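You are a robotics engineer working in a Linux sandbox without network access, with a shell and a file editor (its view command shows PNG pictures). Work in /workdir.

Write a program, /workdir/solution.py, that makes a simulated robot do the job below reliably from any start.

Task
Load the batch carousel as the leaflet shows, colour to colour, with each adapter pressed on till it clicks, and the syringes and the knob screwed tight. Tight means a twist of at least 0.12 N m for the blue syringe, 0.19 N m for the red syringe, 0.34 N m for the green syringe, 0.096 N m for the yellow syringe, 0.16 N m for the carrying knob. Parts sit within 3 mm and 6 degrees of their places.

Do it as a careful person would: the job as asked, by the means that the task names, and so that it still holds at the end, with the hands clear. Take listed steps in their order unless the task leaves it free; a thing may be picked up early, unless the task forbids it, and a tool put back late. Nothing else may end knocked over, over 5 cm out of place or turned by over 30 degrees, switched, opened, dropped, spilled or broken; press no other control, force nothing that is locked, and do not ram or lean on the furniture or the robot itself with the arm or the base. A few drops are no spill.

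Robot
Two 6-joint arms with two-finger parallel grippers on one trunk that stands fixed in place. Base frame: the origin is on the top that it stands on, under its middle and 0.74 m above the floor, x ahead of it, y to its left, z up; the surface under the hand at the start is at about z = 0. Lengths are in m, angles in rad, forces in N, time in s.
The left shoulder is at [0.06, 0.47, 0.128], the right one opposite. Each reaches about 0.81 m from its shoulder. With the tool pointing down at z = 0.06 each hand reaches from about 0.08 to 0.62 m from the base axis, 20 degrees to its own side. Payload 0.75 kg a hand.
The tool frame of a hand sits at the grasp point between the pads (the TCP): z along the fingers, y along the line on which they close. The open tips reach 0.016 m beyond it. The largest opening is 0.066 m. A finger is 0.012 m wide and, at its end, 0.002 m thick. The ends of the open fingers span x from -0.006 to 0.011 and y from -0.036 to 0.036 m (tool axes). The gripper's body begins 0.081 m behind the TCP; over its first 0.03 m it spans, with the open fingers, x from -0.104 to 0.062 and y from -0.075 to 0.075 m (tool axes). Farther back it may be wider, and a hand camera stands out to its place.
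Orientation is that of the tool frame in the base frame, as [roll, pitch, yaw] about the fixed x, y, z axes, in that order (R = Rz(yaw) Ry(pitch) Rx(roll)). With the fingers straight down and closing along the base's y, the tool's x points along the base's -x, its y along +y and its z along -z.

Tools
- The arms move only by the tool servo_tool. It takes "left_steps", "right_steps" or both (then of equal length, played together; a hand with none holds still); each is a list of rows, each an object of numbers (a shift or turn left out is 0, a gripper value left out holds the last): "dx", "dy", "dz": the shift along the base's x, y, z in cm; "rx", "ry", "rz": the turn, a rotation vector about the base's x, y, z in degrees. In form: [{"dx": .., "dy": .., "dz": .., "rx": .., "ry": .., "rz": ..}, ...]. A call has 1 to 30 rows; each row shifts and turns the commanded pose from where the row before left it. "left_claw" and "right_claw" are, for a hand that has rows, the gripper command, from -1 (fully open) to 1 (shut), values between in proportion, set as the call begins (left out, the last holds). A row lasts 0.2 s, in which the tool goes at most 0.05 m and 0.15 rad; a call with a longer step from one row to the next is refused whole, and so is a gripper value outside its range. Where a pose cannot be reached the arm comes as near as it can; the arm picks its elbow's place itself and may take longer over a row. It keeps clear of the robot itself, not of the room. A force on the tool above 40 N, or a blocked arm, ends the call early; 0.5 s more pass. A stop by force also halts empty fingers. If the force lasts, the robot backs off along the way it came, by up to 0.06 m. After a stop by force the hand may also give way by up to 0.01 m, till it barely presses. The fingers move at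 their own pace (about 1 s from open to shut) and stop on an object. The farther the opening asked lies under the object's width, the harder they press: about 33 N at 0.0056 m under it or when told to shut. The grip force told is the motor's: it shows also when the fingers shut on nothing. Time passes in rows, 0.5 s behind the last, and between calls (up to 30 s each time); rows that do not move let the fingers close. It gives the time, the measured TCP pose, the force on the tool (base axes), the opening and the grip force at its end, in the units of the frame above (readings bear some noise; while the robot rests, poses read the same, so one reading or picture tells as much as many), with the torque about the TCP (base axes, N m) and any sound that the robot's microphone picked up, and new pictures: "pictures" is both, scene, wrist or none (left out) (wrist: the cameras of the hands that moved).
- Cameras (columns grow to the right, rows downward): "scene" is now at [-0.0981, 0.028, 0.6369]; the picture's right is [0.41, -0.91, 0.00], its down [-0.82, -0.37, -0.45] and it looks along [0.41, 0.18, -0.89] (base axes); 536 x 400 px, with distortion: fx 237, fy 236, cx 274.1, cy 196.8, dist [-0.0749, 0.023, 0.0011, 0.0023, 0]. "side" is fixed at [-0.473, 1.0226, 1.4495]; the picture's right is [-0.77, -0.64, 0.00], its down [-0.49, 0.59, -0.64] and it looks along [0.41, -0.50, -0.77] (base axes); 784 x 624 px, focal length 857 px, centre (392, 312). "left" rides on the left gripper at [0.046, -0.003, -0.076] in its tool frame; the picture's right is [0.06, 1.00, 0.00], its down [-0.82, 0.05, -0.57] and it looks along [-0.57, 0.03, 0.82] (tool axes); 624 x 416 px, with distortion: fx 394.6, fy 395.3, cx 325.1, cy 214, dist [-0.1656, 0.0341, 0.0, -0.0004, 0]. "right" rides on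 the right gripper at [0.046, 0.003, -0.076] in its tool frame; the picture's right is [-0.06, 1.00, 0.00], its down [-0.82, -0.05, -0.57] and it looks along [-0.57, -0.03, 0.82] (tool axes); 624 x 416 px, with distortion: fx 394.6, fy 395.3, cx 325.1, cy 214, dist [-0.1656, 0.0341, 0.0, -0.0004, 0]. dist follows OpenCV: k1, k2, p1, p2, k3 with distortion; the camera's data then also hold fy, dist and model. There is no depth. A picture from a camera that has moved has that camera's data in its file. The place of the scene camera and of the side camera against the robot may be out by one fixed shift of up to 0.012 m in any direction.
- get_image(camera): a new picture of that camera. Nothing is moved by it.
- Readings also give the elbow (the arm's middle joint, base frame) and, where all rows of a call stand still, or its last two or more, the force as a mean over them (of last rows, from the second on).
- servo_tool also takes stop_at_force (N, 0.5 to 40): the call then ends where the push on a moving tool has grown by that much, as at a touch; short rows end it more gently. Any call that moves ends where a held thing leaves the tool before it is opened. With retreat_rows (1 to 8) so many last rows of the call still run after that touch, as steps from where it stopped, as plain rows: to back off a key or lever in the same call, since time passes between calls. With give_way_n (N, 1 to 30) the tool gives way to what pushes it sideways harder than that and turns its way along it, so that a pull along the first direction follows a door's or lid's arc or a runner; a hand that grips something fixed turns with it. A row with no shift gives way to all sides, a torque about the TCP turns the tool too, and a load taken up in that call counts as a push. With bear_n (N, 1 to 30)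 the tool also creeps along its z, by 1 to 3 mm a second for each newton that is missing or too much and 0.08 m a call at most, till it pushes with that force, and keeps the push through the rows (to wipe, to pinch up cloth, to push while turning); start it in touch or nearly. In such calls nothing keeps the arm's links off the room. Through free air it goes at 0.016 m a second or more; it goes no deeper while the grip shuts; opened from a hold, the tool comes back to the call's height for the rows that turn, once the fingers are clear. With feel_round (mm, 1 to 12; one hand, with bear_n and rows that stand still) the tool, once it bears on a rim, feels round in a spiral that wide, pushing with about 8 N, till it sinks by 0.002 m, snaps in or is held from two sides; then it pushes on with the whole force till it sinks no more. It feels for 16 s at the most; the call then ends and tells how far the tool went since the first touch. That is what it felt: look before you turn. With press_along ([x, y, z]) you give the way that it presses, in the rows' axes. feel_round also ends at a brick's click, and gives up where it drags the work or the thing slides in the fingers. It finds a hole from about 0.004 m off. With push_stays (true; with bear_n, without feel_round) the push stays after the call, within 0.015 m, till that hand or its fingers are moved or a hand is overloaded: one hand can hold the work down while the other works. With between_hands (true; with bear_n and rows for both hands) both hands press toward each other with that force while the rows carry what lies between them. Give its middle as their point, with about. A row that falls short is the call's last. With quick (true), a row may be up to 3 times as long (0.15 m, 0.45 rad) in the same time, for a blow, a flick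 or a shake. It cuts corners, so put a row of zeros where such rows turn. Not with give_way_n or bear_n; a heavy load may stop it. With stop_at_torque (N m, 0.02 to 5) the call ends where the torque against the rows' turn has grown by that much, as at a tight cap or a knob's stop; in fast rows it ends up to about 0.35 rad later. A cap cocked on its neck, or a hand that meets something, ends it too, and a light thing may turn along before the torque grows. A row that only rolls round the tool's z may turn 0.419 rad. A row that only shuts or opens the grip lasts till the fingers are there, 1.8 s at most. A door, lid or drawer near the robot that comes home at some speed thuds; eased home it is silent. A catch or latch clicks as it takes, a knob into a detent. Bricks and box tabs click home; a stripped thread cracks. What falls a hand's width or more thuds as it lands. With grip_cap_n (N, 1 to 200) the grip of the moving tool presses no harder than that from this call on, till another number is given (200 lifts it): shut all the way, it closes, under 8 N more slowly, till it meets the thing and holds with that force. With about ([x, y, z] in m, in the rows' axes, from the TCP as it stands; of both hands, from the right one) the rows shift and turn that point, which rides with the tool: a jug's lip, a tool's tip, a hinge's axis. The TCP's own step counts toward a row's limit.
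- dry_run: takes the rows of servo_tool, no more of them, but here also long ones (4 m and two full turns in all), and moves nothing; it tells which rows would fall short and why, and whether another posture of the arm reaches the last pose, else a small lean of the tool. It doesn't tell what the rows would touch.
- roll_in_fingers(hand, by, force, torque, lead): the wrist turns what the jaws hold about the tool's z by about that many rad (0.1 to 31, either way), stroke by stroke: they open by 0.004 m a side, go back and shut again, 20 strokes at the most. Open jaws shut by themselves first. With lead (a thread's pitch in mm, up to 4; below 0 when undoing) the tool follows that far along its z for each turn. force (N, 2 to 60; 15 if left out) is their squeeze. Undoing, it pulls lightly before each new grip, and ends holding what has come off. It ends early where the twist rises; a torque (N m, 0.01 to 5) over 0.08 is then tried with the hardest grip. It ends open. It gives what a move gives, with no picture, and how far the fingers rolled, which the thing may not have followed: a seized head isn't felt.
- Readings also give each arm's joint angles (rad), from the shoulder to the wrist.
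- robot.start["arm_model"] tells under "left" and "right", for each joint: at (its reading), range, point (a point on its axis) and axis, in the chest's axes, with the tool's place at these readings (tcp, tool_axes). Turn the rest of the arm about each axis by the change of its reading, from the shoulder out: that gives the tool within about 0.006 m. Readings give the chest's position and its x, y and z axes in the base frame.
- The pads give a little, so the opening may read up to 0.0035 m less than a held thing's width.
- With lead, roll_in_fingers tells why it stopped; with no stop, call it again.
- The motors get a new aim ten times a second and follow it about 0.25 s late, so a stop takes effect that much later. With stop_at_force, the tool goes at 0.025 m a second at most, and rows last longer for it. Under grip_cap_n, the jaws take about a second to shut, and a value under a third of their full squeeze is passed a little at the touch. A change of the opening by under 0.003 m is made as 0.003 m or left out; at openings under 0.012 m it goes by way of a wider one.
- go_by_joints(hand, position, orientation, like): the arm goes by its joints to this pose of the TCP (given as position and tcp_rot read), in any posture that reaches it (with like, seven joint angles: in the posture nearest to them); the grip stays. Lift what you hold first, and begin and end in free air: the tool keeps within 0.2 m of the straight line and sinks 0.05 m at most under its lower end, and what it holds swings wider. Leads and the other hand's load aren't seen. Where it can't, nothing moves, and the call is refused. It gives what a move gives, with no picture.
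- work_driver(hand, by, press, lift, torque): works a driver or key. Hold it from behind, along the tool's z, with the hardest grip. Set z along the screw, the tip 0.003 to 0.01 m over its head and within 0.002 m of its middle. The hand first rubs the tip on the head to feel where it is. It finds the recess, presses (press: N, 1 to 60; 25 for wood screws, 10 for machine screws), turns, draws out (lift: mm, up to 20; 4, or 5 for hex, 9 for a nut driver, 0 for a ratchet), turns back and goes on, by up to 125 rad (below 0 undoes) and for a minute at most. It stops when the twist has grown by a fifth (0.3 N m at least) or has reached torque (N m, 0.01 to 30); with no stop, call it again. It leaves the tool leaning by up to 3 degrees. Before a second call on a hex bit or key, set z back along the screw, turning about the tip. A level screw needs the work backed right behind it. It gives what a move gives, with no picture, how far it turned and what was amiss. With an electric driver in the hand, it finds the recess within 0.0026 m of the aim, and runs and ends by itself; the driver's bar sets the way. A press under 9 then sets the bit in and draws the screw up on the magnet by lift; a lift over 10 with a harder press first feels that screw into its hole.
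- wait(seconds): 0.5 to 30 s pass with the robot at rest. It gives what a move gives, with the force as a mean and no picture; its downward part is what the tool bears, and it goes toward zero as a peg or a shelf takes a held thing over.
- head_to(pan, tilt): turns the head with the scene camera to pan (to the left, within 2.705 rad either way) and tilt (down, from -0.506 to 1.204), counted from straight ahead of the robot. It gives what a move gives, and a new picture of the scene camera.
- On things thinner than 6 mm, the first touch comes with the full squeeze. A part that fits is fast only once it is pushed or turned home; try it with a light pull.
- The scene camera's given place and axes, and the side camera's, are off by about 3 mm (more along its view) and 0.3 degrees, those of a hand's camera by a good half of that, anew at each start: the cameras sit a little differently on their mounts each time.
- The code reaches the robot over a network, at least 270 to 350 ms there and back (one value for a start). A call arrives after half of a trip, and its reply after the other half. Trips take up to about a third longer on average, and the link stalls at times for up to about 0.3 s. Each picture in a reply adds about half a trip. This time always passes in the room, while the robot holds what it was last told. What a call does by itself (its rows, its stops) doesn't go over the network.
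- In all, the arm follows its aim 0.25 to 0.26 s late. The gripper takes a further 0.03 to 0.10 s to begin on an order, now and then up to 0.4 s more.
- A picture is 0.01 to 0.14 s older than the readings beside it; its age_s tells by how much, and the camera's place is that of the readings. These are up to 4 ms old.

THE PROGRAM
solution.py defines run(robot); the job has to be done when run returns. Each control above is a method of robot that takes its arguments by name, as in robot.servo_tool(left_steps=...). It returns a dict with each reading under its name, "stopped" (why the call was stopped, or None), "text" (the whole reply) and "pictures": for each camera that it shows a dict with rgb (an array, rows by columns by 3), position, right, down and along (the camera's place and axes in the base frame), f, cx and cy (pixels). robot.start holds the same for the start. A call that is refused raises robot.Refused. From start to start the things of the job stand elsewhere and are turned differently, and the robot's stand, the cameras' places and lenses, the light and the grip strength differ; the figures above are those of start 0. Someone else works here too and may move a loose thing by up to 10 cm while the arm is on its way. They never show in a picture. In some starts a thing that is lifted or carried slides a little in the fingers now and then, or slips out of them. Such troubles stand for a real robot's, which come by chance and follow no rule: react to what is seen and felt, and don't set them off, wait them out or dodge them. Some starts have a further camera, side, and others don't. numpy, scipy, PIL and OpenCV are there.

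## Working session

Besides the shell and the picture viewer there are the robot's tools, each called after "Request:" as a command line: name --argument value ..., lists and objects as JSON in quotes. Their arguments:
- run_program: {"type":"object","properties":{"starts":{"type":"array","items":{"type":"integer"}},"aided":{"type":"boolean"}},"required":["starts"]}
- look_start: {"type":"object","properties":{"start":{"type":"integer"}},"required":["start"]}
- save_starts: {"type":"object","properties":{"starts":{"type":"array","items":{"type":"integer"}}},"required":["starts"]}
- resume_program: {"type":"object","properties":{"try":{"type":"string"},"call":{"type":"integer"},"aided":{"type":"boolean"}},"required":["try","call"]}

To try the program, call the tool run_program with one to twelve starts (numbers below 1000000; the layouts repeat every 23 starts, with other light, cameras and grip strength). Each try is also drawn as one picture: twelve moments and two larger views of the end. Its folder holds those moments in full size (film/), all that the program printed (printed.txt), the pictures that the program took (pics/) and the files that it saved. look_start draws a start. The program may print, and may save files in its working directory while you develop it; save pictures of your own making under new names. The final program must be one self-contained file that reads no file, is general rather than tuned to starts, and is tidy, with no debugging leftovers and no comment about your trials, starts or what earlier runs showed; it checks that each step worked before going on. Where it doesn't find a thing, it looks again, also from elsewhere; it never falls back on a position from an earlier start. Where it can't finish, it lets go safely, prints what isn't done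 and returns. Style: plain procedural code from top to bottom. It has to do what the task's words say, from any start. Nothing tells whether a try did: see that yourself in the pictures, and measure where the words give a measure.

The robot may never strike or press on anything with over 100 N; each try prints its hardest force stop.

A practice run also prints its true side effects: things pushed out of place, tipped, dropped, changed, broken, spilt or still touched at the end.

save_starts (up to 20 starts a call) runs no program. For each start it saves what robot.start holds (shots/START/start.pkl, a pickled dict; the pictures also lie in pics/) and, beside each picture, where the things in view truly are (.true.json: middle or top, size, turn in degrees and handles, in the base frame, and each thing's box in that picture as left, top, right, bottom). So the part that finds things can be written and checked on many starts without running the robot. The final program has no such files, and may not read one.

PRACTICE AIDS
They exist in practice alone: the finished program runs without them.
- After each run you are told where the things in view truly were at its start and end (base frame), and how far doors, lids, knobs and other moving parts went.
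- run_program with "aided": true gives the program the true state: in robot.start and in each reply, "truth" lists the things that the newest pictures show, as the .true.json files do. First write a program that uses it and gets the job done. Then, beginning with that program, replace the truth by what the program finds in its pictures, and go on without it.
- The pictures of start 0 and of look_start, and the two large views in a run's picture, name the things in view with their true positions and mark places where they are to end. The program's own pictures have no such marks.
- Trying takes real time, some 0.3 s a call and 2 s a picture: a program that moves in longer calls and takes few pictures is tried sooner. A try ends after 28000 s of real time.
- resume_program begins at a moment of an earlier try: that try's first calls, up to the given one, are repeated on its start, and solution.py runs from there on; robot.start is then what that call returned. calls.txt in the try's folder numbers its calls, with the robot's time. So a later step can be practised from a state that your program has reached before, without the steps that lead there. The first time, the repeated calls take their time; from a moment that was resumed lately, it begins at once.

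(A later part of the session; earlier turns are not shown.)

```bash
cd /workdir; cat src/p7_survey*.py
```

```text
# ---------------------------------------------------------------- calibration

def over_table(hand, turn, reach, pitch=0, look=0):
    """Joint angles that hold a hand high over the table: its arm is turned, and it looks aside, by so many degrees."""
    R = pointing(np.radians(turn + look), np.radians(pitch))
    return joints_for(hand, frame(R, SHOULDER[hand] + reach * level(np.radians(turn)) + UP * 0.125))


def aside(hand):
    return over_table(hand, 0 if hand == "left" else 35, 0.24)


def step_aside(hand):
    if np.abs(joints(hand) - aside(hand)).max() > 0.1:
        travel(hand, aside(hand))


def carousel_poses(hand, centre):
    """Tool poses that show the carousel from many sides; the right hand has to look from afar."""
    yaw = heading(centre - SHOULDER[hand])
    if hand == "left":
        return [looking_at(centre, pointing(yaw + np.radians(turn), np.radians(pitch)), distance)
                for turn, pitch, distance in ((0, 0, 0.28), (0, -22, 0.24), (90, -25, 0.25), (90, 20, 0.25),
                                              (0, 20, 0.25), (-90, 20, 0.25), (-90, -25, 0.25))]
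    poses = []
    for turn, pitch, spin in ((0, 23, 0), (-15, 26, 60), (0, 36, 0), (12, 26, -60)):
        R = pointing(yaw + np.radians(turn), np.radians(pitch)) @ rot(SIGHT * np.radians(spin))
        choices = [looking_at(centre, R, distance) for distance in np.arange(0.3, 0.6, 0.02)]
        poses += [T for T in choices if in_range(joints_for(hand, T))][:1]
    return poses


def fit_errors(hand, sightings):
    """Fits an arm's errors to sightings of the carousel and gives the scatter that is left.

    The left arm defines the room, so it also places the carousel."""
    if hand == "left":
        spread = np.r_[0, 0.008, 0.008, [0.05] * 3, 0, 0, 0.003, [0.002] * 3, [0.003] * 3, 0.02, 0.02, 0, 0, 0, 0.05]
    else:
        spread = np.r_[0.02, 0.006, 0.006, [0.05] * 3, 0.008, 0.008, 0.003, [0.002] * 3, [0.003] * 3, [0] * 6]
    noise = np.array([0.0004] * 3 + [0.002] * 3) * (1 if hand == "left" else 2)

    def misses(x):
        carousel = inv(state["carousel"] @ small((x * spread)[15:]))
        return np.array([six(carousel @ camera_pose(hand, view, (x * spread)[:15]) @ T) / noise for view, T in sightings])

    x = least_squares(lambda x: np.r_[misses(x).ravel(), x], np.zeros(21), loss="soft_l1", f_scale=2).x
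    scatter = np.sqrt((misses(x) ** 2).mean())
    print("calibrated", hand, len(sightings), scatter.round(2), np.abs(x).max().round(1))  #DBG
    state["errors"][hand] = (x * spread)[:15]
    state["carousel"] = state["carousel"] @ small((x * spread)[15:])
    return scatter


def calibrate(hand):
    """Finds where a hand and its camera really are against their readings; tells whether that worked."""
    state["errors"][hand], sightings = np.zeros(15), []
    for T in carousel_poses(hand, state["carousel"][:3, 3] + UP * 0.024):
        follow(hand, joint_line(joints(hand), joints_for(hand, T)))
        tag("cal")  #DBG
        view = snap(hand)
        seen, quality = carousel_in_view(view, inv(view["pose"]) @ state["carousel"])
        if quality > 0.65:
            sightings.append(({"joints": view["joints"], "mount": view["mount"]}, seen))
    follow(hand, joint_line(joints(hand), aside(hand)))
    return len(sightings) >= (5 if hand == "left" else 3) and fit_errors(hand, sightings) < 2.5


def carousel_from_head():
    """Rough poses of the carousel, as the head's camera shows it when it is turned several ways."""
    filled = [part["colour"] for part in state["parts"] if part["seated"]]
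    for pan, tilt in ((0.4, 1.1), (0.1, 1.0), (0.8, 1.0), (0.4, 0.8)):
        tag("scene")  #DBG
        pose = find_carousel(make_view(ask("head_to", pan=pan, tilt=tilt)["pictures"]["scene"]), filled)
        if pose is not None:
            yield pose


# ---------------------------------------------------------------- looking for parts

SURVEY = {"left": [(0, 0.2, 20, -90), (-40, 0.2, 20, -90), (-70, 0.32, 20, -90), (-50, 0.38, 0, -90), (-40, 0.38, 10, 0),
                   (-25, 0.28, 15, 0), (-10, 0.36, 20, 0), (-10, 0.32, 0, 45), (-60, 0.26, 0, 45), (-120, 0.2, 20, 90),
                   (-50, 0.2, 20, 90), (-40, 0.32, 0, 90), (-20, 0.2, 10, 90)],
          "right": [(24, 0.28, 20, 0), (36, 0.42, 0, 0), (44, 0.44, 10, 0), (44, 0.44, 0, 45), (44, 0.32, 10, 45),
                    (60, 0.26, 0, 45)]}


def new_part(kind, colour=None):
    return {"name": f"{colour} {kind}" if colour else kind, "kind": kind, "colour": colour, "pose": None, "merit": 0,
            "last seen": None, "hand": None, "foot": np.zeros(3), "seated": False, "fast": False, "done": False,
            "failures": 0}


def scan(view, wanted, fallen):
    """Looks for loose parts in a picture and keeps the best sighting of each; `fallen` allows any rest."""
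    wanted = [part for part in wanted if part["merit"] < 0.7]
    for colour in dict.fromkeys(part["colour"] for part in wanted):
        parts = {part["kind"]: part for part in wanted if part["colour"] == colour}
        c, others = COLOURS.get(colour, BLACK), known_bodies(*wanted)
        rests = [(kind, *rest) for kind in parts for rest in RESTS[kind][:None if fallen or kind == "syringe" else 1]]
        pixels = blobs(view, c)
        for pixel in pixels[cast_rays(rays(view, pixels), placed(inv(view["pose"]), others))[1] != c]:
            spot = on_level(view, pixel, 0.015)
            distance = length(spot - view["pose"][:3, 3])
            if distance > 0.56 or spot[1] < -0.33:
                continue
            on_plate = length(spot - state["carousel"][:3, 3]) < PLATE_RADIUS
            quality, kind, pose = explain(view, pixel, colour, [
                (kind, lean, height + PLATE_TOP * on_plate) for kind, lean, height in rests], others)
            if "log" in state: state["log"].append((quality, kind, colour, spot, distance))  #DBG
            if quality > 0.62 and quality - 0.5 * distance > parts[kind]["merit"]:
                parts[kind].update(pose=pose, merit=quality - 0.5 * distance)


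def scan_sockets(view):
    """Adds the rack's sockets that a picture shows."""
    for pixel in blobs(view, BLACK):
        spot = on_level(view, pixel, MIDDLE["socket"])
        if length(spot - view["pose"][:3, 3]) < 0.5 and all(length(spot - s["pose"][:3, 3]) > 0.038 for s in state["sockets"]):
            quality, _, pose = explain(view, pixel, None, [("socket", *RESTS["socket"][0])], [])
            if quality > 0.68:
                state["sockets"].append(dict(new_part("socket"), pose=pose))


def survey():
    """Looks the table over with both hands: for the parts, and for what stands in the way."""
    points = []
    for hand, stops in SURVEY.items():
        earlier = []
        for stop in stops:
            follow(hand, joint_line(joints(hand), over_table(hand, *stop)))
            tag("survey")  #DBG
            view = snap(hand)
            scan_sockets(view)
            scan(view, state["parts"], False)
            earlier.append(features(view))
            points += [triangulate(before, earlier[-1]) for before in earlier[:-1]]
        follow(hand, joint_line(joints(hand), aside(hand)))
    state["upright"] = upright_things(np.vstack(points))


def look_at(point, count, hands):
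    """Pictures of a place from up to so many sides, one after the other, each by the hand that suits."""
    room, shape, used = surroundings(), hand_shape(OPENING), []
    for _ in range(count):
        options = []
        for hand, turn, pitch, distance in product(hands, angles(45), np.radians([-20, 0, 20, 35]), (0.24, 0.3, 0.38)):
            T = looking_at(point, pointing(heading(point - SHOULDER[hand]) + turn, pitch), distance)
            sight = T[:3, :3] @ SIGHT
            if not load_of(hand) and all(length(sight - before) > 0.3 for before in used):
                options.append((3 * (distance - 0.24) + 1 + sight[2], hand, T))
        choice = cheapest(options, lambda hand, T: hardship(hand, [T], shape, room, 0.02, 0.03, NOWHERE), 1.6)
        if choice is None:
            return
        hand, T = choice
        used.append(T[:3, :3] @ SIGHT)
        step_aside(other(hand))
        travel_to(hand, T)
        set_fingers(hand, OPENING)
        tag("look")  #DBG
        yield snap(hand)


def look_everywhere():
    for hand, stops in SURVEY.items():
        step_aside(other(hand))
        for stop in stops:
            travel(hand, over_table(hand, *stop))
            tag("everywhere")  #DBG
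            yield snap(hand)


def lose(part):
    """Forgets where a part is, but for the place where it was last seen."""
    part.update({"last seen": middle_of(part["kind"], pose_of(part)) * [1, 1, 0], "pose": None, "merit": 0,
                 "hand": None, "seated": False})


def search(part):
    """Looks for a part around where it was last seen, then all over the table."""
    near = look_at(part["last seen"], 4, SHOULDER) if part["last seen"] is not None else []
    for views in (near, look_everywhere()):
        for view in views:
            scan(view, [part], True)
            if part["merit"] > 0.6 or (part["pose"] is None and sits_right(view, part)):
                break
        if part["pose"] is not None:
            print("   found", part["name"], (middle_of(part["kind"], part["pose"]) * 1000).round(), np.degrees(lean_of(part["pose"])).round(), round(part["merit"], 2))  #DBG
            return
    part["failures"] += 2
    raise Trouble(f"the {part['name']} is nowhere to be seen")


def still_there(view, part, reach=18):
    """Fits a loose part anew to a near picture; tells whether it was found about where it was believed to be."""
    kind, colour, others, fits = part["kind"], part["colour"], known_bodies(part), []
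    middle = frame(None, middle_of(kind, part["pose"]))
    for yaw in (0, -0.12, 0.12) if kind in SIDE_GRIPS else (0,):
        turned = spun(middle, yaw) @ inv(middle) @ part["pose"]
        for pose in (turned, shifted_onto(view, bodies_of(kind, colour), turned, middle[:3, 3], reach)[0]):
            pose = fit_resting(view, kind, colour, pose, others, 0.003)[0]
            fits.append(fit_resting(view, kind, colour, pose, others, 0.001))
    pose, quality, count = max(fits, key=evidence)
    print("   see", part["name"], ((middle_of(kind, pose) - middle_of(kind, part["pose"])) * 1000).round(1), round(middle_of(kind, pose)[2] * 1000, 1), np.degrees(lean_of(pose)).round(), round(quality, 2), count)  #DBG
    found = quality > 0.5 and count > 30
    if found:
        part["pose"] = pose
    return found
```

```bash
cd /workdir; cat src/p8_moves*.py
```

```text
# ---------------------------------------------------------------- picking up and setting down

# Where parts are gripped: the place along the axis and the thickness there. The best side grip comes first.
FLANGE = 0.019
TOP_GRIP = {"knob": (0.056, 0.03), "cup": (0.016, 0.042), "vial": (0.03, 0.03), "adapter": (0.008, 0.0285),
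            "syringe": (0.076, FLANGE), "stack": (0.076, FLANGE)}
BARREL_GRIPS = [(along, 0.017) for along in (0.028, 0.04, 0.02, 0.058)]
SIDE_GRIPS = {"knob": [(0.009, 0.0206), (0.033, 0.018), (0.057, 0.03)], "syringe": BARREL_GRIPS, "stack": BARREL_GRIPS}
STAND_OFF, WIDE = 0.065, 0.042
STEEPEST = np.radians(52)
SWINGS = np.radians([0] + [side * angle for angle in (3, 6, 10, 15, 21, 28, 36, 45, 55, 65, 75, 90) for side in (-1, 1)])


def grip_at(along, tilt, spin, depth=0.01):
    """A tool pose in a part's frame that closes across the axis, `depth` beyond the TCP; tilt 0 is from the top."""
    R = pointing(spin, tilt)
    return frame(R, UP * along - depth * R[:, 2])


def slant(T):
    """The angle between a tool's fingers and the way down."""
    return np.pi - lean_of(T)


def closes_on(hand, thickness):
    """Shuts the fingers; tells whether they hold something of that thickness."""
    set_fingers(hand, 0)
    return -0.005 < width(hand) - thickness < 0.002


def turn_wrist(angle, pace=0.14, **options):
    """Rolls the left hand to an angle of its last joint, so many rad a row; tells whether a stop on torque ended it."""
    start = aimed("left")
    path = np.linspace(start, np.r_[start[:5], angle], int(abs(angle - start[5]) / pace) + 2)
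    return play("left", path[1:], **options)


def flange_width(turn):
    """The opening that is read on a syringe's flange, turned so far from its flats."""
    across, along = np.abs(np.cos(turn)), np.abs(np.sin(turn))
    return np.maximum(0.019 * across + 0.012 * along, 0.008 * across + 0.03 * along) - 0.003


def closes_on_flats():
    """Shuts the left fingers on a syringe's flange, turning by feel till they lie on its flats."""
    start, felt, turn = joints("left")[5], [], 0.0
    for _ in range(5):
        if closes_on("left", FLANGE - 0.002) or width("left") < 0.01:
            break
        print("   flange", np.degrees(turn).round(), width("left"))  #DBG
        felt.append((turn, width("left")))
        turn = min((a for a in angles(4) / 2 if abs(start + a) < JOINT_HIGH[5]),
                   key=lambda a: sum((flange_width(tried - a) - read) ** 2 for tried, read in felt))
        set_fingers("left", WIDE)
        turn_wrist(start + turn)
    return 0.012 < width("left") < FLANGE


def take(hand, part, pose):
    part.update(hand=hand, grip=inv(pose) @ tool(hand), width=width(hand), seated=False)


def grasp(hand, part, pose, thickness):
    """Shuts the fingers on a part that is at a pose, and notes how they hold it."""
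    if not (closes_on_flats() if thickness == FLANGE else closes_on(hand, thickness)):
        print("   width", width(hand))  #DBG
        raise Trouble(f"the {hand} hand did not get hold of the {part['name']}")
    if thickness == FLANGE:
        pose = spun(pose, heading(pose[:3, :3].T @ tool(hand)[:3, 1]))
    take(hand, part, pose)


def let_go(hand, back=STAND_OFF):
    """Opens the fingers a little and draws them back."""
    set_fingers(hand, min(width(hand) + 0.014, OPENING))
    go_straight(hand, backed(tool(hand), back))


def grip_options(kind, pose):
    """The ways to take a loose part, as (cost, hand, grip, thickness, opening).

    Slender parts are best taken from the side by the right hand, to be passed on, and with their top in sight of its
    camera; all else from the top by the left. With other grips the part has to be set down and taken anew."""
    slender, options = kind in SIDE_GRIPS, []
    for tilt, spin in product(angles(15), angles(15)):
        lean = slant(pose @ frame(pointing(spin, tilt)))
        if slender and tilt == 0 and lean < 0.3:
            options.append((0, "left", grip_at(TOP_GRIP[kind][0], 0, spin), TOP_GRIP[kind][1], WIDE))
        if lean > STEEPEST or (slender and abs(np.sin(tilt)) < 0.7):
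            continue
        cost = 0.6 * lean + (abs(abs(tilt) - np.pi / 2) + 0.8 * (tilt < 0) if slender else abs(tilt))
        for (rank, (along, thickness)), depth, spare, hand in product(
                enumerate(SIDE_GRIPS.get(kind, [TOP_GRIP[kind]])), (0.01, 0.013), (0.014, 0.007), SHOULDER):
            top_is_free = along < 0.05 and not -1.2 < tilt < 1.4
            will_do = (hand == "right" and top_is_free) if slender else hand == "left"
            extra = 0.15 * rank + 80 * (depth - 0.01) + 30 * (0.014 - spare) + 1.2 * (not will_do)
            options.append((cost + extra, hand, grip_at(along, tilt, spin, depth), thickness, thickness + spare))
    return options


def pick_poses(T):
    """The tool poses on the way to a grip and up from it."""
    return [backed(T, STAND_OFF), backed(T, 0.03), backed(T, 0.012), T, raised(T, 0.03), raised(T, STAND_OFF)]


def standing_off(hand, T):
    return off_by(hand, backed(T, STAND_OFF)) < 0.035


def plan_pick(part, reluctance):
    """The hand, the grip, the part's thickness there and the opening with which a loose part is best taken.

    Grips that a hand is not already standing off cost `reluctance` more."""
    pose, room = part["pose"], surroundings(part)
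    floor = max(apply(pose, skin_of(part["kind"]))[:, 2].min(), 0)

    def surcharge(hand, grip, thickness, opening):
        shape = all_round(hand_shape(opening)) if thickness == FLANGE else hand_shape(opening)
        return hardship(hand, pick_poses(pose @ grip), shape, room, floor, 0.008, NOWHERE)

    options = [(cost + reluctance * (not standing_off(hand, pose @ grip)), hand, grip, *rest)
               for cost, hand, grip, *rest in grip_options(part["kind"], pose)]
    for plan in islice(by_cost(options, surcharge, 6.5 + reluctance), 120):
        if reaches(plan[0], pick_poses(pose @ plan[1])):
            return plan
    raise Trouble(f"no way to grip the {part['name']}")


def pick_up(part):
    """Finds a loose part, looks at it from near, takes it and lifts it."""
    for reluctance in (0.3, 0.6, 1.0, 1.5, 2.0):
        if part["pose"] is None:
            search(part)
        hand, grip, thickness, opening = plan_pick(part, reluctance)
        step_aside(other(hand))
        travel_to(hand, backed(part["pose"] @ grip, STAND_OFF))
        set_fingers(hand, OPENING)
        tag("over " + part["name"])  #DBG
        view = snap(hand)
        if not still_there(view, part):
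            lose(part)
            scan(view, [part], True)
            continue
        chosen, grip, thickness, opening = plan_pick(part, reluctance)
        T = part["pose"] @ grip
        if chosen == hand and standing_off(hand, T):
            break
    else:
        raise Trouble(f"the {part['name']} could not be approached")
    print("   pick", hand, "cost", round(state["dbg"], 2), "slant", np.degrees(slant(T)).round(), "open", round(opening * 1000), state["robot"].n)  #DBG
    set_fingers(hand, opening)
    go_straight(hand, backed(T, 0.05))
    go_straight(hand, backed(T, 0.022), within=0.0015)
    tag("near " + part["name"])  #DBG
    if not still_there(snap(hand), part, 9):
        lose(part)
        raise Trouble(f"the {part['name']} has moved")
    go_straight(hand, part["pose"] @ grip, speed=0.05, within=0.0015)
    grasp(hand, part, part["pose"], thickness)
    go_straight(hand, raised(tool(hand), STAND_OFF))


def swung_poses(view, bodies, pose, pivot):
    """The poses, swung about the closing line and shifted, in which a held part best matches a picture."""
    camera, tries = inv(view["pose"]), []
    point = apply(camera, pivot[:3, 3])
    for angle in SWINGS:
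        swung = pivot @ frame(rot_y(angle)) @ inv(pivot) @ pose
        turn, contrast = best_turn(view, placed(camera @ swung, bodies), len(bodies), 15)
        tries.append((contrast, moved(swung, view["pose"][:3, :3] @ (apply(turn, point) - point))))
    return [swung for _, swung in sorted(tries, key=lambda t: -t[0])[:4]]


def look_at_load(part):
    """Measures how a part really sits in the fingers, where it may have slid or swung; gives the picture."""
    hand, bodies, believed = part["hand"], bodies_of(part["kind"], part["colour"]), pose_of(part)
    tag("held " + part["name"])  #DBG
    view = snap(hand)
    pivot, others = tool(hand) @ frame(None, UP * 0.008), known_bodies(part)
    kept = fit_pose(view, bodies, believed, pivot, [0.002] * 3 + [0.008, 0.008, 0.004], others, NEAR)
    starts = [believed] + (swung_poses(view, bodies, believed, pivot) if kept[1] < 0.8 else [])
    slid = max((fit_pose(view, bodies, start, pivot, [0.004, 0.002, 0.004, 0.008, 0.05, 0.008], others, FAR[1:])
                for start in starts), key=evidence)
    pose, quality, count = slid if evidence(slid) > evidence(kept) + 5 + 0.04 * kept[2] else kept
    print("   held", show(six(inv(pivot) @ pose @ inv(believed) @ pivot)).round(1), round(kept[1], 2), round(slid[1], 2), count, "width", width(hand), state["robot"].n)  #DBG
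    if quality > 0.45 and count > 30:
        take(hand, part, pose)
    return view


def plan_set_down(part):
    """The pose in which a held part is best put on the table: at a new place that the next hand reaches well."""
    hand, kind, room = part["hand"], part["kind"], surroundings()
    for lean, height in RESTS[kind]:
        rest = resting_pose(kind, UP * height, 0, np.radians(lean))
        rest = min((spun(rest, spin) for spin in angles(5)), key=lambda pose: slant(pose @ part["grip"]))
        if slant(rest @ part["grip"]) < STEEPEST + 0.1:
            break
    taker = "right" if kind in SIDE_GRIPS else "left"
    rest = moved(rest, -(rest @ part["grip"])[:3, 3] * [1, 1, 0])
    options = []
    for spot in np.mgrid[0.1:0.37:0.03, -0.1:0.4:0.03, 0:1].reshape(3, -1).T:
        cost = 12 * max(length((spot - SHOULDER[taker])[:2]) - 0.48, 0) + length(spot - tool(hand)[:3, 3])
        if room.query(spot + UP * 0.015)[0] > 0.035 and length((spot - middle_of(kind, part["pose"]))[:2]) > 0.06:
            options += [(cost, frame(rot_z(yaw), spot) @ rest) for yaw in angles(30)]
    shape = hand_shape(width(hand) + 0.014, part)

    def surcharge(pose):
        T = pose @ part["grip"]
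        return hardship(hand, [T, raised(T, 0.04), backed(T, STAND_OFF)], shape, room, -0.02, 0.03, NOWHERE)

    plan = cheapest(options, surcharge, 5)
    if plan is None:
        raise Trouble(f"no room to put the {part['name']} down")
    return plan[0]


def set_down(part):
    hand, pose = part["hand"], plan_set_down(part)
    print("   set down", (pose[:3, 3] * 1000).round(), np.degrees(lean_of(pose)).round(), round(state["dbg"], 2))  #DBG
    step_aside(other(hand))
    travel_to(hand, raised(pose @ part["grip"], 0.04))
    go_straight(hand, raised(pose @ part["grip"], 0.008), within=0.0015)
    go_straight(hand, raised(pose @ part["grip"], -0.001), speed=0.03)
    part.update(hand=None, pose=pose)
    let_go(hand)


# ---------------------------------------------------------------- both hands on one part

def plan_meeting(part, grips, opening):
    """A pose in the air for a held part, and one of the grips, with which the other hand reaches it well; or None."""
    holder, taker, room = part["hand"], other(part["hand"]), surroundings()
    random, options = np.random.default_rng(part["failures"]), []
    for _ in range(4000):
        yaw, lean, spin = random.uniform([0.6, 0.2, -np.pi], [2.6, 1.2, np.pi])
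        pose = frame(rot_z(yaw) @ rot_y(lean) @ rot_z(spin), random.uniform([0.2, -0.12, 0.13], [0.36, 0.08, 0.24]))
        grip = grips[random.integers(len(grips))]
        q = {holder: joints_for(holder, pose @ part["grip"]), taker: joints_for(taker, pose @ grip)}
        if in_range(q["left"]) and in_range(q["right"]):
            options.append((strain([q["left"]]) + strain([q["right"]]) + 0.08 * (q["left"][5] + np.pi), pose, grip))
    shapes = {holder: hand_shape(width(holder), part), taker: hand_shape(opening)}
    shapes["left"] = all_round(shapes["left"])

    def surcharge(pose, grip):
        held, T = pose @ part["grip"], pose @ grip
        holding = arm_spheres(holder, joints_for(holder, held), hand_shape(width(holder) + 0.014))
        gap = clearance(taker, [joints_for(taker, T)], hand_shape(opening), room, 0, holding)[0]
        return (hardship(holder, [held, backed(held, STAND_OFF)], shapes[holder], room, 0.03, 0.035, NOWHERE)
                + hardship(taker, [T, backed(T, 0.03), backed(T, STAND_OFF)], shapes[taker], room, 0.03, 0.035, NOWHERE)
                + 3 * max(1 - gap / 0.006, 0))

    return cheapest(options, surcharge, 2.6)


def hold_out(part, grips, opening):
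    """Holds a part out in the air, with the other hand standing off one of the grips; gives that grip, or None."""
    holder, taker, plan = part["hand"], other(part["hand"]), plan_meeting(part, grips, opening)
    if plan is None:
        return None
    pose, grip = plan
    print("   meet", (pose[:3, 3] * 1000).round(), np.degrees([heading(pose[:3, 2]), lean_of(pose)]).round(), round(state["dbg"], 2), state["robot"].n)  #DBG
    step_aside(taker)
    set_fingers(taker, OPENING)
    travel_to(holder, pose @ part["grip"])
    go_straight(holder, pose @ part["grip"])
    look_at_load(part)
    travel_to(taker, backed(pose_of(part) @ grip, STAND_OFF))
    return grip


def meet(part, grips, opening):
    """Brings the other hand's open fingers around a held part; gives the part's pose as that hand sees it, or None."""
    holder, taker, grip = part["hand"], other(part["hand"]), hold_out(part, grips, opening)
    if grip is None:
        return None
    pose = pose_of(part)
    for back in (0.03, 0):
        tag("meet " + part["name"])  #DBG
        before = pose  #DBG
        pose, quality, count = fit_pose(snap(taker), bodies_of(part["kind"], part["colour"]), pose, pose @ grip,
                                        [0.005] * 3 + [0.02] * 3, [], FAR)
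        print("   air", show(six(inv(before @ grip) @ pose @ grip)).round(1), round(quality, 2), count)  #DBG
        if quality < 0.35 or count < 30:
            raise Trouble(f"the {taker} hand does not see the {part['name']} in the {holder} hand")
        if not back:
            set_fingers(taker, opening)
        go_straight(taker, backed(pose @ grip, back), speed=0.06, within=0.001 if not back else 0.002)
    return pose


def hand_over(part):
    """Passes a slender part to the other hand: the left takes it from the top, the right from the side."""
    giver, taker, kind = part["hand"], other(part["hand"]), part["kind"]
    along, thickness = TOP_GRIP[kind] if taker == "left" else SIDE_GRIPS[kind][0]
    tilt = 0 if taker == "left" else np.pi / 2
    spins = [-np.pi / 2, np.pi / 2] if thickness == FLANGE else angles(15)
    pose = meet(part, [grip_at(along, tilt, spin) for spin in spins], WIDE)
    if pose is None:
        return False
    grasp(taker, part, pose, thickness)
    let_go(giver)
    step_aside(giver)
    return True


def measure_foot(stack):
    """A vial may hang askew in its adapter: the right camera tells where its foot is while the left wrist rolls."""
    foot, bodies = UP * (SEAT["vial"] - SEAT["stack"]), bodies_of("stack", stack["colour"])
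    lookouts = [backed(looking_at(foot + UP * 0.015, pointing(spin, 1.25), 0.2), -STAND_OFF) for spin in angles(15)]
    if hold_out(stack, lookouts, OPENING) is None:
        raise Trouble(f"no room to look at the {stack['colour']} vial")
    start, equations = aimed("left")[5], list(np.eye(3, 4) / 30)
    for turn in np.linspace(0, -np.sign(start) * np.pi, 4):
        turn_wrist(start + turn)
        tag("foot " + stack["name"])  #DBG
        view, pose = snap("right"), pose_of(stack)
        seen, quality, count = fit_pose(view, bodies[2:], pose, pose, [0.003] * 3 + [0.08, 0.08, 0],
                                        placed(pose, bodies[:2]), FAR)
        across = unit(np.cross(pose[:3, 2], pose[:3, 3] - view["pose"][:3, 3]))
        print("   foot", show(six(inv(pose) @ seen)).round(1), round(across @ (apply(seen, foot) - apply(pose, foot)) * 1000, 1), round(quality, 2), count)  #DBG
        if quality > 0.55 and count > 30:
            equations.append([*(across @ pose[:3, :2]), 1, across @ (apply(seen, foot) - apply(pose, foot))])
    equations = np.array(equations)
    stack["foot"] = foot + np.linalg.lstsq(equations[:, :3], equations[:, 3], rcond=None)[0] * [1, 1, 0]
    print("   foot at", (stack["foot"] * 1000).round(1))  #DBG
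```

```bash
cd /workdir; cat src/p9_job*.py
```

```text
# ---------------------------------------------------------------- putting parts in place

HOST = {"vial": "cup", "adapter": "vial", "syringe": "adapter", "stack": "cup"}
WRIST_END = 2.9

# A part that stays this high over its seat stands on the rim. For the others, the click or a lift tells.
RIM = {"knob": 0.0115, "cup": 0.006, "vial": 0.017, "stack": 0.017}

# Where a part's foot is aimed till it enters, in mm along the tool's x and y.
AIMS = [(0, 0), (1.5, 0), (-1.5, 0), (0.7, 1.3), (-0.7, -1.3), (-0.7, 1.3), (0.7, -1.3), (2.8, 0), (-2.8, 0)]


def same_colour(part, *kinds):
    return [mate for mate in state["parts"] if mate["colour"] == part["colour"] and mate["kind"] in kinds]


def bodies_at(part, pose):
    return placed(pose, bodies_of(part["kind"], part["colour"]))


def height_over_seat(part):
    return (inv(seat_of(part)) @ pose_of(part))[2, 3]


def seating_pose(part, wrist):
    """The tool pose that has a held part in place, with the last joint at about that angle."""
    T = seat_of(part) @ part["grip"]
    for _ in range(3):
        turn = rot_z(wrap(joints_for("left", T)[5] - wrist))
        T = seat_of(part) @ frame(turn) @ inv(seat_of(part)) @ T
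    return T


def held_straight(part):
    """Whether a part lies along the tool's z, so that rolling the wrist turns it on the spot."""
    pose = inv(part["grip"])
    return slant(pose) < 0.07 and length(apply(pose, [[0, 0, 0], UP * TOP_GRIP[part["kind"]][0]])[:, :2]).max() < 0.004


def plan_seat(part):
    """The angle of the last joint with which the left hand best puts its load in place, or None."""
    kind, room = part["kind"], surroundings()
    if kind in SIDE_GRIPS and not held_straight(part):
        return None
    if kind in ("knob", "syringe"):
        return -np.pi / 2 if kind == "knob" else -WRIST_END
    if slant(inv(part["grip"])) > np.radians(35):
        return None
    shape = hand_shape(width("left") + 0.014)

    def surcharge(wrist):
        T = seating_pose(part, wrist)
        poses = [T, raised(T, ENTRY[kind] + 0.03), backed(T, STAND_OFF)]
        outward = unit(seat_of(part)[:2, 3] - state["carousel"][:2, 3])
        return hardship("left", poses, shape, room, 0, 0.012, NOWHERE) + 0.1 * (1 - T[:2, 0] @ outward)

    plan = cheapest([(0, wrist) for wrist in np.arange(-2.6, 2.7, 0.2)], surcharge, 1.5)
    return plan and plan[0]


def fetch(part):
    """Gets a part into the left hand so that it can be put in place."""
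    for _ in range(7):
        if not part["hand"]:
            pick_up(part)
        look_at_load(part)
        if part["hand"] == "left" and plan_seat(part) is not None:
            return
        from_top = slant(inv(part["grip"])) < 0.6
        if not (part["kind"] in SIDE_GRIPS and from_top == (part["hand"] == "left") and hand_over(part)):
            set_down(part)
    raise Trouble(f"the {part['name']} could not be gripped as needed")


def follow_carousel(view):
    """Fits the carousel anew to a picture; tells whether it was found about where it stood."""
    carousel, spread = state["carousel"], [0.003, 0.003, 0, 0, 0, 0.05]
    bodies = CAROUSEL + [body for part in state["parts"] if part["seated"]
                         for body in bodies_at(part, inv(carousel) @ seat_of(part))]
    held = [body for part in state["parts"] if part["hand"] for body in bodies_at(part, pose_of(part))]
    fits = [fit_pose(view, bodies, carousel, carousel, spread, held, FAR[1:], len(CAROUSEL))]
    if fits[0][1] < 0.62:
        shifted = shifted_onto(view, bodies, carousel, carousel[:3, 3] + UP * 0.024, 60)[0]
        fits.append(fit_pose(view, bodies, shifted, shifted, spread, held, FAR, len(CAROUSEL)))
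    pose, quality, count = max(fits, key=lambda fit: fit[1])
    print("   carousel", show(six(inv(carousel) @ pose))[[0, 1, 5]].round(1), [float(round(fit[1], 2)) for fit in fits], count)  #DBG
    if quality > 0.5 and count > 100:
        state["carousel"] = pose
    return quality > 0.5


def expect_carousel(view):
    """Follows the carousel in a picture; where it is gone, notes that it has to be looked for."""
    state["carousel lost"] = not follow_carousel(view)
    if state["carousel lost"]:
        raise Trouble("the carousel is not where it stood")


def mouth(view, part):
    """The middle of what takes a part. That has some play in its own place, so it is measured in a picture."""
    seat = seat_of(part)
    for host in same_colour(part, HOST.get(part["kind"])):
        pose, quality, count = fit_pose(view, bodies_of(host["kind"], host["colour"]), seat_of(host), seat,
                                        [0.0005, 0.0005, 0.001, 0, 0, 0], known_bodies(host), NEAR)
        print("   host", show(six(inv(seat_of(host)) @ pose))[:3].round(1), round(quality, 2), count)  #DBG
        if quality > 0.6 and count > 30:
            return seat[:3, 3] + pose[:3, 3] - seat_of(host)[:3, 3]
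    return seat[:3, 3]


def enter(part):
    """Carries a part over its place and lowers it till it is felt to go in."""
    wrist, entry = plan_seat(part), ENTRY[part["kind"]]
    if wrist is None:
        raise Trouble(f"the {part['name']} cannot be put in place as it is held")
    step_aside("right")
    travel_to("left", raised(seating_pose(part, wrist), entry + 0.03))
    for aim in AIMS:
        view = look_at_load(part)
        expect_carousel(view)
        if plan_seat(part) is None:
            raise Trouble(f"the {part['name']} has slid in the fingers")
        T, foot = seating_pose(part, wrist), apply(inv(part["grip"]), part["foot"])
        over = moved(T, (mouth(view, part) - apply(T, foot) + T[:3, :2] @ aim / 1000) * [1, 1, 0])
        go_straight("left", raised(over, entry + 0.005), within=0.0008, tip=foot)
        go_straight("left", raised(tool("left"), entry - 0.006 - height_over_seat(part)), speed=0.03)
        print("   entered", ((apply(inv(seat_of(part)) @ tool("left"), foot) - part["foot"] * UP) * 1000).round(1), state["reading"]["left_contact_force"], aim)  #DBG
        if height_over_seat(part) < RIM.get(part["kind"], np.inf):
            return
        go_straight("left", raised(tool("left"), 0.03), speed=0.05)
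    raise Trouble(f"the {part['name']} stands on the rim")


def sink_to(part, height):
    """Moves a part that has entered its place to be upright at that height over its seat."""
    go_straight("left", raised(seating_pose(part, joints("left")[5]), height), speed=0.03)
    print("   lowered", (inv(seat_of(part)) @ pose_of(part))[:3, 3].round(4) * 1000, np.degrees(lean_of(pose_of(part))).round(1), state["reading"]["left_contact_force"], state["heard"], state["robot"].n)  #DBG


def line_up(part):
    """Brings a part that bears on its place upright over it, at the height that it has."""
    for _ in range(3):
        height = height_over_seat(part)
        if off_by("left", raised(seating_pose(part, joints("left")[5]), height)) < 0.0016:
            break
        sink_to(part, height)


def sits_right(view, part):
    """Whether a picture shows a part in its place; where it shows the part askew, that pose is noted."""
    follow_carousel(view)
    kind, colour, seat, others = part["kind"], part["colour"], seat_of(part), known_bodies(part)
    near = fit_pose(view, bodies_of(kind, colour), seat, seat, [0.002] * 3 + [0.02, 0.02, 0], others, NEAR)
    askew = fit_pose(view, bodies_of(kind, colour), seat, seat, [0.005] * 3 + [0.12, 0.12, 0], others, FAR)
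    pose, quality, count = askew if askew[1] > near[1] + 0.1 and askew[2] > 30 else near
    miss = six(inv(seat) @ pose)
    print("   seated", part["name"], show(miss).round(1), round(near[1], 2), round(askew[1], 2), count, round(share_painted(view, kind, colour, pose, others), 2))  #DBG
    if not (quality > 0.6 if count >= 30 else share_painted(view, kind, colour, pose, others) > 0.8):
        return False
    part["pose"] = pose
    return length(miss[:2]) < 0.0035 and abs(miss[2]) < 0.0045 and lean_of(pose) < 0.075


def confirm(part):
    """Looks at a part's place from several sides; unless it is seen to sit right, it counts as loose."""
    seen = any(sits_right(view, part) for view in look_at(middle_of(part["kind"], seat_of(part)), 3, ["left"]))
    part["seated"] = seen or part["kind"] == "knob"
    if not seen:
        raise Trouble(f"the {part['name']} is not seen in its place")


def leave_in_place(part):
    """Lines a part up in its place, lets go and looks whether it sits right."""
    look_at_load(part)
    if height_over_seat(part) > 0.0035:
        raise Trouble(f"the {part['name']} did not go home")
    line_up(part)
    part.update(hand=None, seated=True, pose=seat_of(part))
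    let_go("left")
    set_fingers("left", OPENING)
    tag("seated " + part["name"])  #DBG
    if not sits_right(snap("left"), part):
        confirm(part)


# ---------------------------------------------------------------- screwing

TIGHT = {"blue": 0.12, "red": 0.19, "green": 0.34, "yellow": 0.096, None: 0.16}
WRIST_FRICTION = 0.055


def twist():
    """The torque with which the left wrist's motor screws, as a mean of some readings."""
    torques = [ask("wait", seconds=0.5)["left_ft_torque"] for _ in range(2)]
    return -np.mean(torques, axis=0) @ told_pose("left")[:3, 2]


def knob_grip(knob):
    """The tool pose that is centred on the knob on its stud, with the wrist wound back."""
    T = raised(seat_of(knob), 0.003) @ grip_at(TOP_GRIP["knob"][0], 0, 0)
    return spun(T, -WRIST_END - joints_for("left", T)[5])


def new_stroke_on_knob(knob):
    """Lets go of the knob, winds the wrist back and grips again. Off centre, the hand would drag the carousel."""
    set_fingers("left", WIDE + 0.008)
    turn_wrist(-WRIST_END)
    tag("stroke")  #DBG
    expect_carousel(snap("left"))
    go_straight("left", knob_grip(knob), speed=0.05, within=0.0008)
    if not closes_on("left", TOP_GRIP["knob"][1]):
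        lose(knob)
        raise Trouble("the knob is not on its stud")
    go_straight("left", raised(tool("left"), -0.0025), speed=0.03)
    print("   stroke", state["reading"]["left_contact_force"], width("left"))  #DBG


def new_stroke_on_syringe(stack):
    """While the right hand holds the adapter, the left lets go, winds back by half a turn and grips again."""
    pose = pose_of(stack)
    take("right", stack, pose)
    set_fingers("left", WIDE)
    turn_wrist(joints("left")[5] - np.pi)
    grasp("left", stack, pose, FLANGE)


def screw_tight(part, new_stroke):
    """Screws a part on till it bottoms, and then in small steps till the twist is well over what is asked."""
    for _ in range(10):
        if turn_wrist(WRIST_END, 0.07, stop_at_torque=0.08):
            break
        new_stroke(part)
    else:
        raise Trouble(f"the {part['name']} does not get tight")
    print("   bottomed", _, np.degrees(joints("left")[5]).round(), state["robot"].n)  #DBG
    if joints("left")[5] > WRIST_END - 0.8:
        new_stroke(part)
    needed, twists = TIGHT[part["colour"]] + WRIST_FRICTION, [0.0]
    while twists[-1] < 1.2 * needed + 0.065 and len(twists) < 28:
        turn_wrist(aimed("left")[5] + 0.028, 0.015)
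        twists.append(twist())
    print("   twists", np.round(twists, 2).tolist(), width("left"), width("right"), state["heard"], state["robot"].n)  #DBG
    if max(twists) < needed + 0.04:
        raise Trouble(f"the {part['name']} slips before it is tight")
    part["fast"] = True


def start_thread(part):
    """Screws a syringe nearly home on its adapter and lifts it; the adapter and the vial have to come along."""
    enter(part)
    sink_to(part, height_over_seat(part) - 0.005)
    line_up(part)
    turn_wrist(WRIST_END, 0.1)
    print("   threaded", (inv(seat_of(part)) @ pose_of(part))[:3, 3].round(4) * 1000, state["reading"]["left_contact_force"], state["robot"].n)  #DBG
    below = same_colour(part, "vial", "adapter")
    state["parts"] = [kept for kept in state["parts"] if not any(kept is joined for joined in below)]
    part["kind"] = "stack"
    T = seating_pose(part, joints("left")[5])
    go_straight("left", raised(T, 0.004), speed=0.03, within=0.0015)
    go_straight("left", raised(T, ENTRY["stack"] + 0.025), speed=0.04)
    tag("lifted " + part["name"])  #DBG
    view, bodies = snap("left"), bodies_of("stack", part["colour"])
    along, behind = (fit_pose(view, bodies[1:], pose, pose, [0.001] * 3 + [0.01] * 3,
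                              placed(pose_of(part), bodies[:1]) + known_bodies(part), NEAR)[1]
                     for pose in (pose_of(part), seat_of(part)))
    print("   lifted", round(along, 2), round(behind, 2))  #DBG
    if behind > along:
        part["kind"] = "syringe"
        state["parts"] += below
        raise Trouble(f"the {part['name']}'s thread did not catch")


def tighten_in_the_air(stack):
    """A vial would turn in its cup, so the right hand holds the adapter while the left tightens the syringe."""
    skirt, depth = SEAT["adapter"] - SEAT["syringe"] + 0.007, (0.007, 0.008, 0.005, -0.003)[stack["failures"] % 4]
    grips = [grip_at(skirt, np.pi / 2, spin, depth) for spin in angles(15)]
    if meet(stack, grips, 0.05) is None or not closes_on("right", TOP_GRIP["adapter"][1]):
        raise Trouble(f"the right hand did not get hold of the {stack['colour']} adapter")
    screw_tight(stack, new_stroke_on_syringe)
    let_go("right")


# ---------------------------------------------------------------- the job

MOST_FAILURES = 9


def load_knob(knob):
    if knob["seated"]:
        set_fingers("left", OPENING)
        travel_to("left", raised(knob_grip(knob), STAND_OFF))
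    else:
        fetch(knob)
        enter(knob)
        sink_to(knob, 0.004)
        knob.update(hand=None, seated=True)
    new_stroke_on_knob(knob)
    screw_tight(knob, new_stroke_on_knob)
    let_go("left")
    confirm(knob)


def load_cup_or_vial(part):
    fetch(part)
    enter(part)
    sink_to(part, -0.002)
    leave_in_place(part)


def load_adapter(adapter):
    fetch(adapter)
    state["heard"] = ""
    enter(adapter)
    sink_to(adapter, max(height_over_seat(adapter) - 0.009, -0.001))
    for _ in range(5):
        if state["heard"] or adapter["fast"]:
            break
        line_up(adapter)
        go_straight("left", raised(tool("left"), -0.003), speed=0.03)
        print("   press", round(height_over_seat(adapter) * 1000, 1), state["reading"]["left_contact_force"], state["heard"])  #DBG
    if not (state["heard"] or adapter["fast"]):
        raise Trouble(f"the {adapter['name']} did not click")
    adapter["fast"] = True
    leave_in_place(adapter)


def load_syringe(part):
    fetch(part)
    if part["kind"] == "syringe":
        start_thread(part)
    if not part["fast"]:
        tighten_in_the_air(part)
        fetch(part)
    measure_foot(part)
    enter(part)
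    sink_to(part, -0.003)
    leave_in_place(part)


STEPS = {"knob": load_knob, "cup": load_cup_or_vial, "vial": load_cup_or_vial, "adapter": load_adapter,
         "syringe": load_syringe}


def get_clear(hand):
    """Brings a hand out of close quarters: an empty one lets go and backs off, a loaded one rises."""
    part = load_of(hand)
    if clearance(hand, [joints(hand)], hand_shape(width(hand), part), surroundings(), 0.01)[0] > 0.02:
        return
    if part:
        go_straight(hand, raised(tool(hand), 0.04), speed=0.05)
    else:
        let_go(hand, 0.05)


def find_carousel_again():
    for hand in SHOULDER:
        step_aside(hand)
    state["carousel"] = next(carousel_from_head(), state["carousel"])
    state["carousel lost"] = False


def attempt(action, *arguments):
    """Does something that may not work out; tells whether it did."""
    try:
        action(*arguments)
    except Trouble as trouble:
        print(trouble)
        state["troubles"].append(f'{state["robot"].n} {trouble}')  #DBG
        return False
    return True


def recover():
    """After a failed step: notes what has been dropped, and brings both hands into free air."""
    ask("wait", seconds=1.0)
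    for part in state["parts"]:
        if part["hand"] and width(part["hand"]) < part["width"] - 0.006:
            lose(part)
    for hand in sorted(SHOULDER, key=lambda hand: load_of(hand) is not None):
        attempt(get_clear, hand)
    if state["carousel lost"]:
        attempt(find_carousel_again)


def try_part(step, part):
    """One try at a part. After a failure it may be in place all the same; after several it gets a fresh grip."""
    if part["hand"]:
        if part["failures"] % 3 == 0:
            set_down(part)
    elif part["failures"] and (part["fast"] or step in ("cup", "vial")) and attempt(confirm, part):
        return
    STEPS[step](part)


def do_step(step):
    """Loads all parts of one step of the leaflet, the far places first; one that fails gets more tries."""
    earlier = list(STEPS)[:list(STEPS).index(step)]
    queue = [part for part in state["parts"] if part["name"].endswith(step) and not part["done"]
             and part["failures"] < MOST_FAILURES and all(mate["done"] for mate in same_colour(part, *earlier))]
    queue.sort(key=lambda part: -length(seat_of(part)[:3, 3] - SHOULDER["left"]))
    while queue:
        part = queue.pop(0)
        print(part["name"], state["robot"].n, round(state["reading"]["time"]))  #DBG
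        keep()  #DBG
        part["done"] = attempt(try_part, step, part)
        if part["done"]:
            continue
        recover()
        part["failures"] += 1
        if part["failures"] < MOST_FAILURES:
            queue.insert(0 if part["hand"] or part["kind"] == "stack" else len(queue), part)
        elif part["hand"]:
            set_down(part)


def look_over():
    """Checks that the knob and the stacks still sit right; one that does not is no longer done."""
    doubtful = [part for part in state["parts"] if part["done"] and part["kind"] in ("knob", "stack")]
    for view in look_at(state["carousel"][:3, 3] + UP * 0.1, 2, ["left"]):
        doubtful = [part for part in doubtful if not sits_right(view, part)]
    for part in doubtful:
        part["done"] = attempt(confirm, part)


def get_ready():
    """Calibrates both hands on the carousel and finds the parts."""
    for hand in ("right", "left"):
        T = told_pose(hand)
        state["aim"][hand] = frame(swing(T[:3, 2], -UP) @ T[:3, :3], T[:3, 3])
        follow(hand, joint_line(joints(hand), aside(hand)))
    for pose in carousel_from_head():
        state["carousel"] = pose
        if calibrate("left") and calibrate("right"):
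            break
    else:
        raise Trouble("the carousel is nowhere to be seen")
    survey()
    print("missing", [p["name"] for p in state["parts"] if p["pose"] is None], "sockets", len(state["sockets"]))  #DBG


def load_carousel():
    for _ in range(3):
        for step in STEPS:
            do_step(step)
        look_over()
        if all(part["done"] or part["failures"] >= MOST_FAILURES for part in state["parts"]):
            break


def put_away(hand):
    """Sets down what a hand still holds, and takes the open hand aside."""
    if load_of(hand):
        set_down(load_of(hand))
    step_aside(hand)
    set_fingers(hand, OPENING)


def run(robot):
    state.update({"robot": robot, "heard": "", "aim": {}, "mounts": {hand: [] for hand in SHOULDER},
                  "errors": {hand: np.zeros(15) for hand in SHOULDER}, "carousel": frame(), "carousel lost": False,
                  "sockets": [], "upright": np.zeros((0, 3)),
                  "parts": [new_part("knob")] + [new_part(kind, colour) for kind in list(STEPS)[1:] for colour in COLOURS]})
    note_readings(robot.start)
    if attempt(get_ready) and not attempt(load_carousel):
        recover()
    for hand in SHOULDER:
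        attempt(put_away, hand)
    left_over = [part["name"] for part in state["parts"] if not part["done"]]
    print("Not done: " + ", ".join(left_over) if left_over else "The carousel is loaded.")
```

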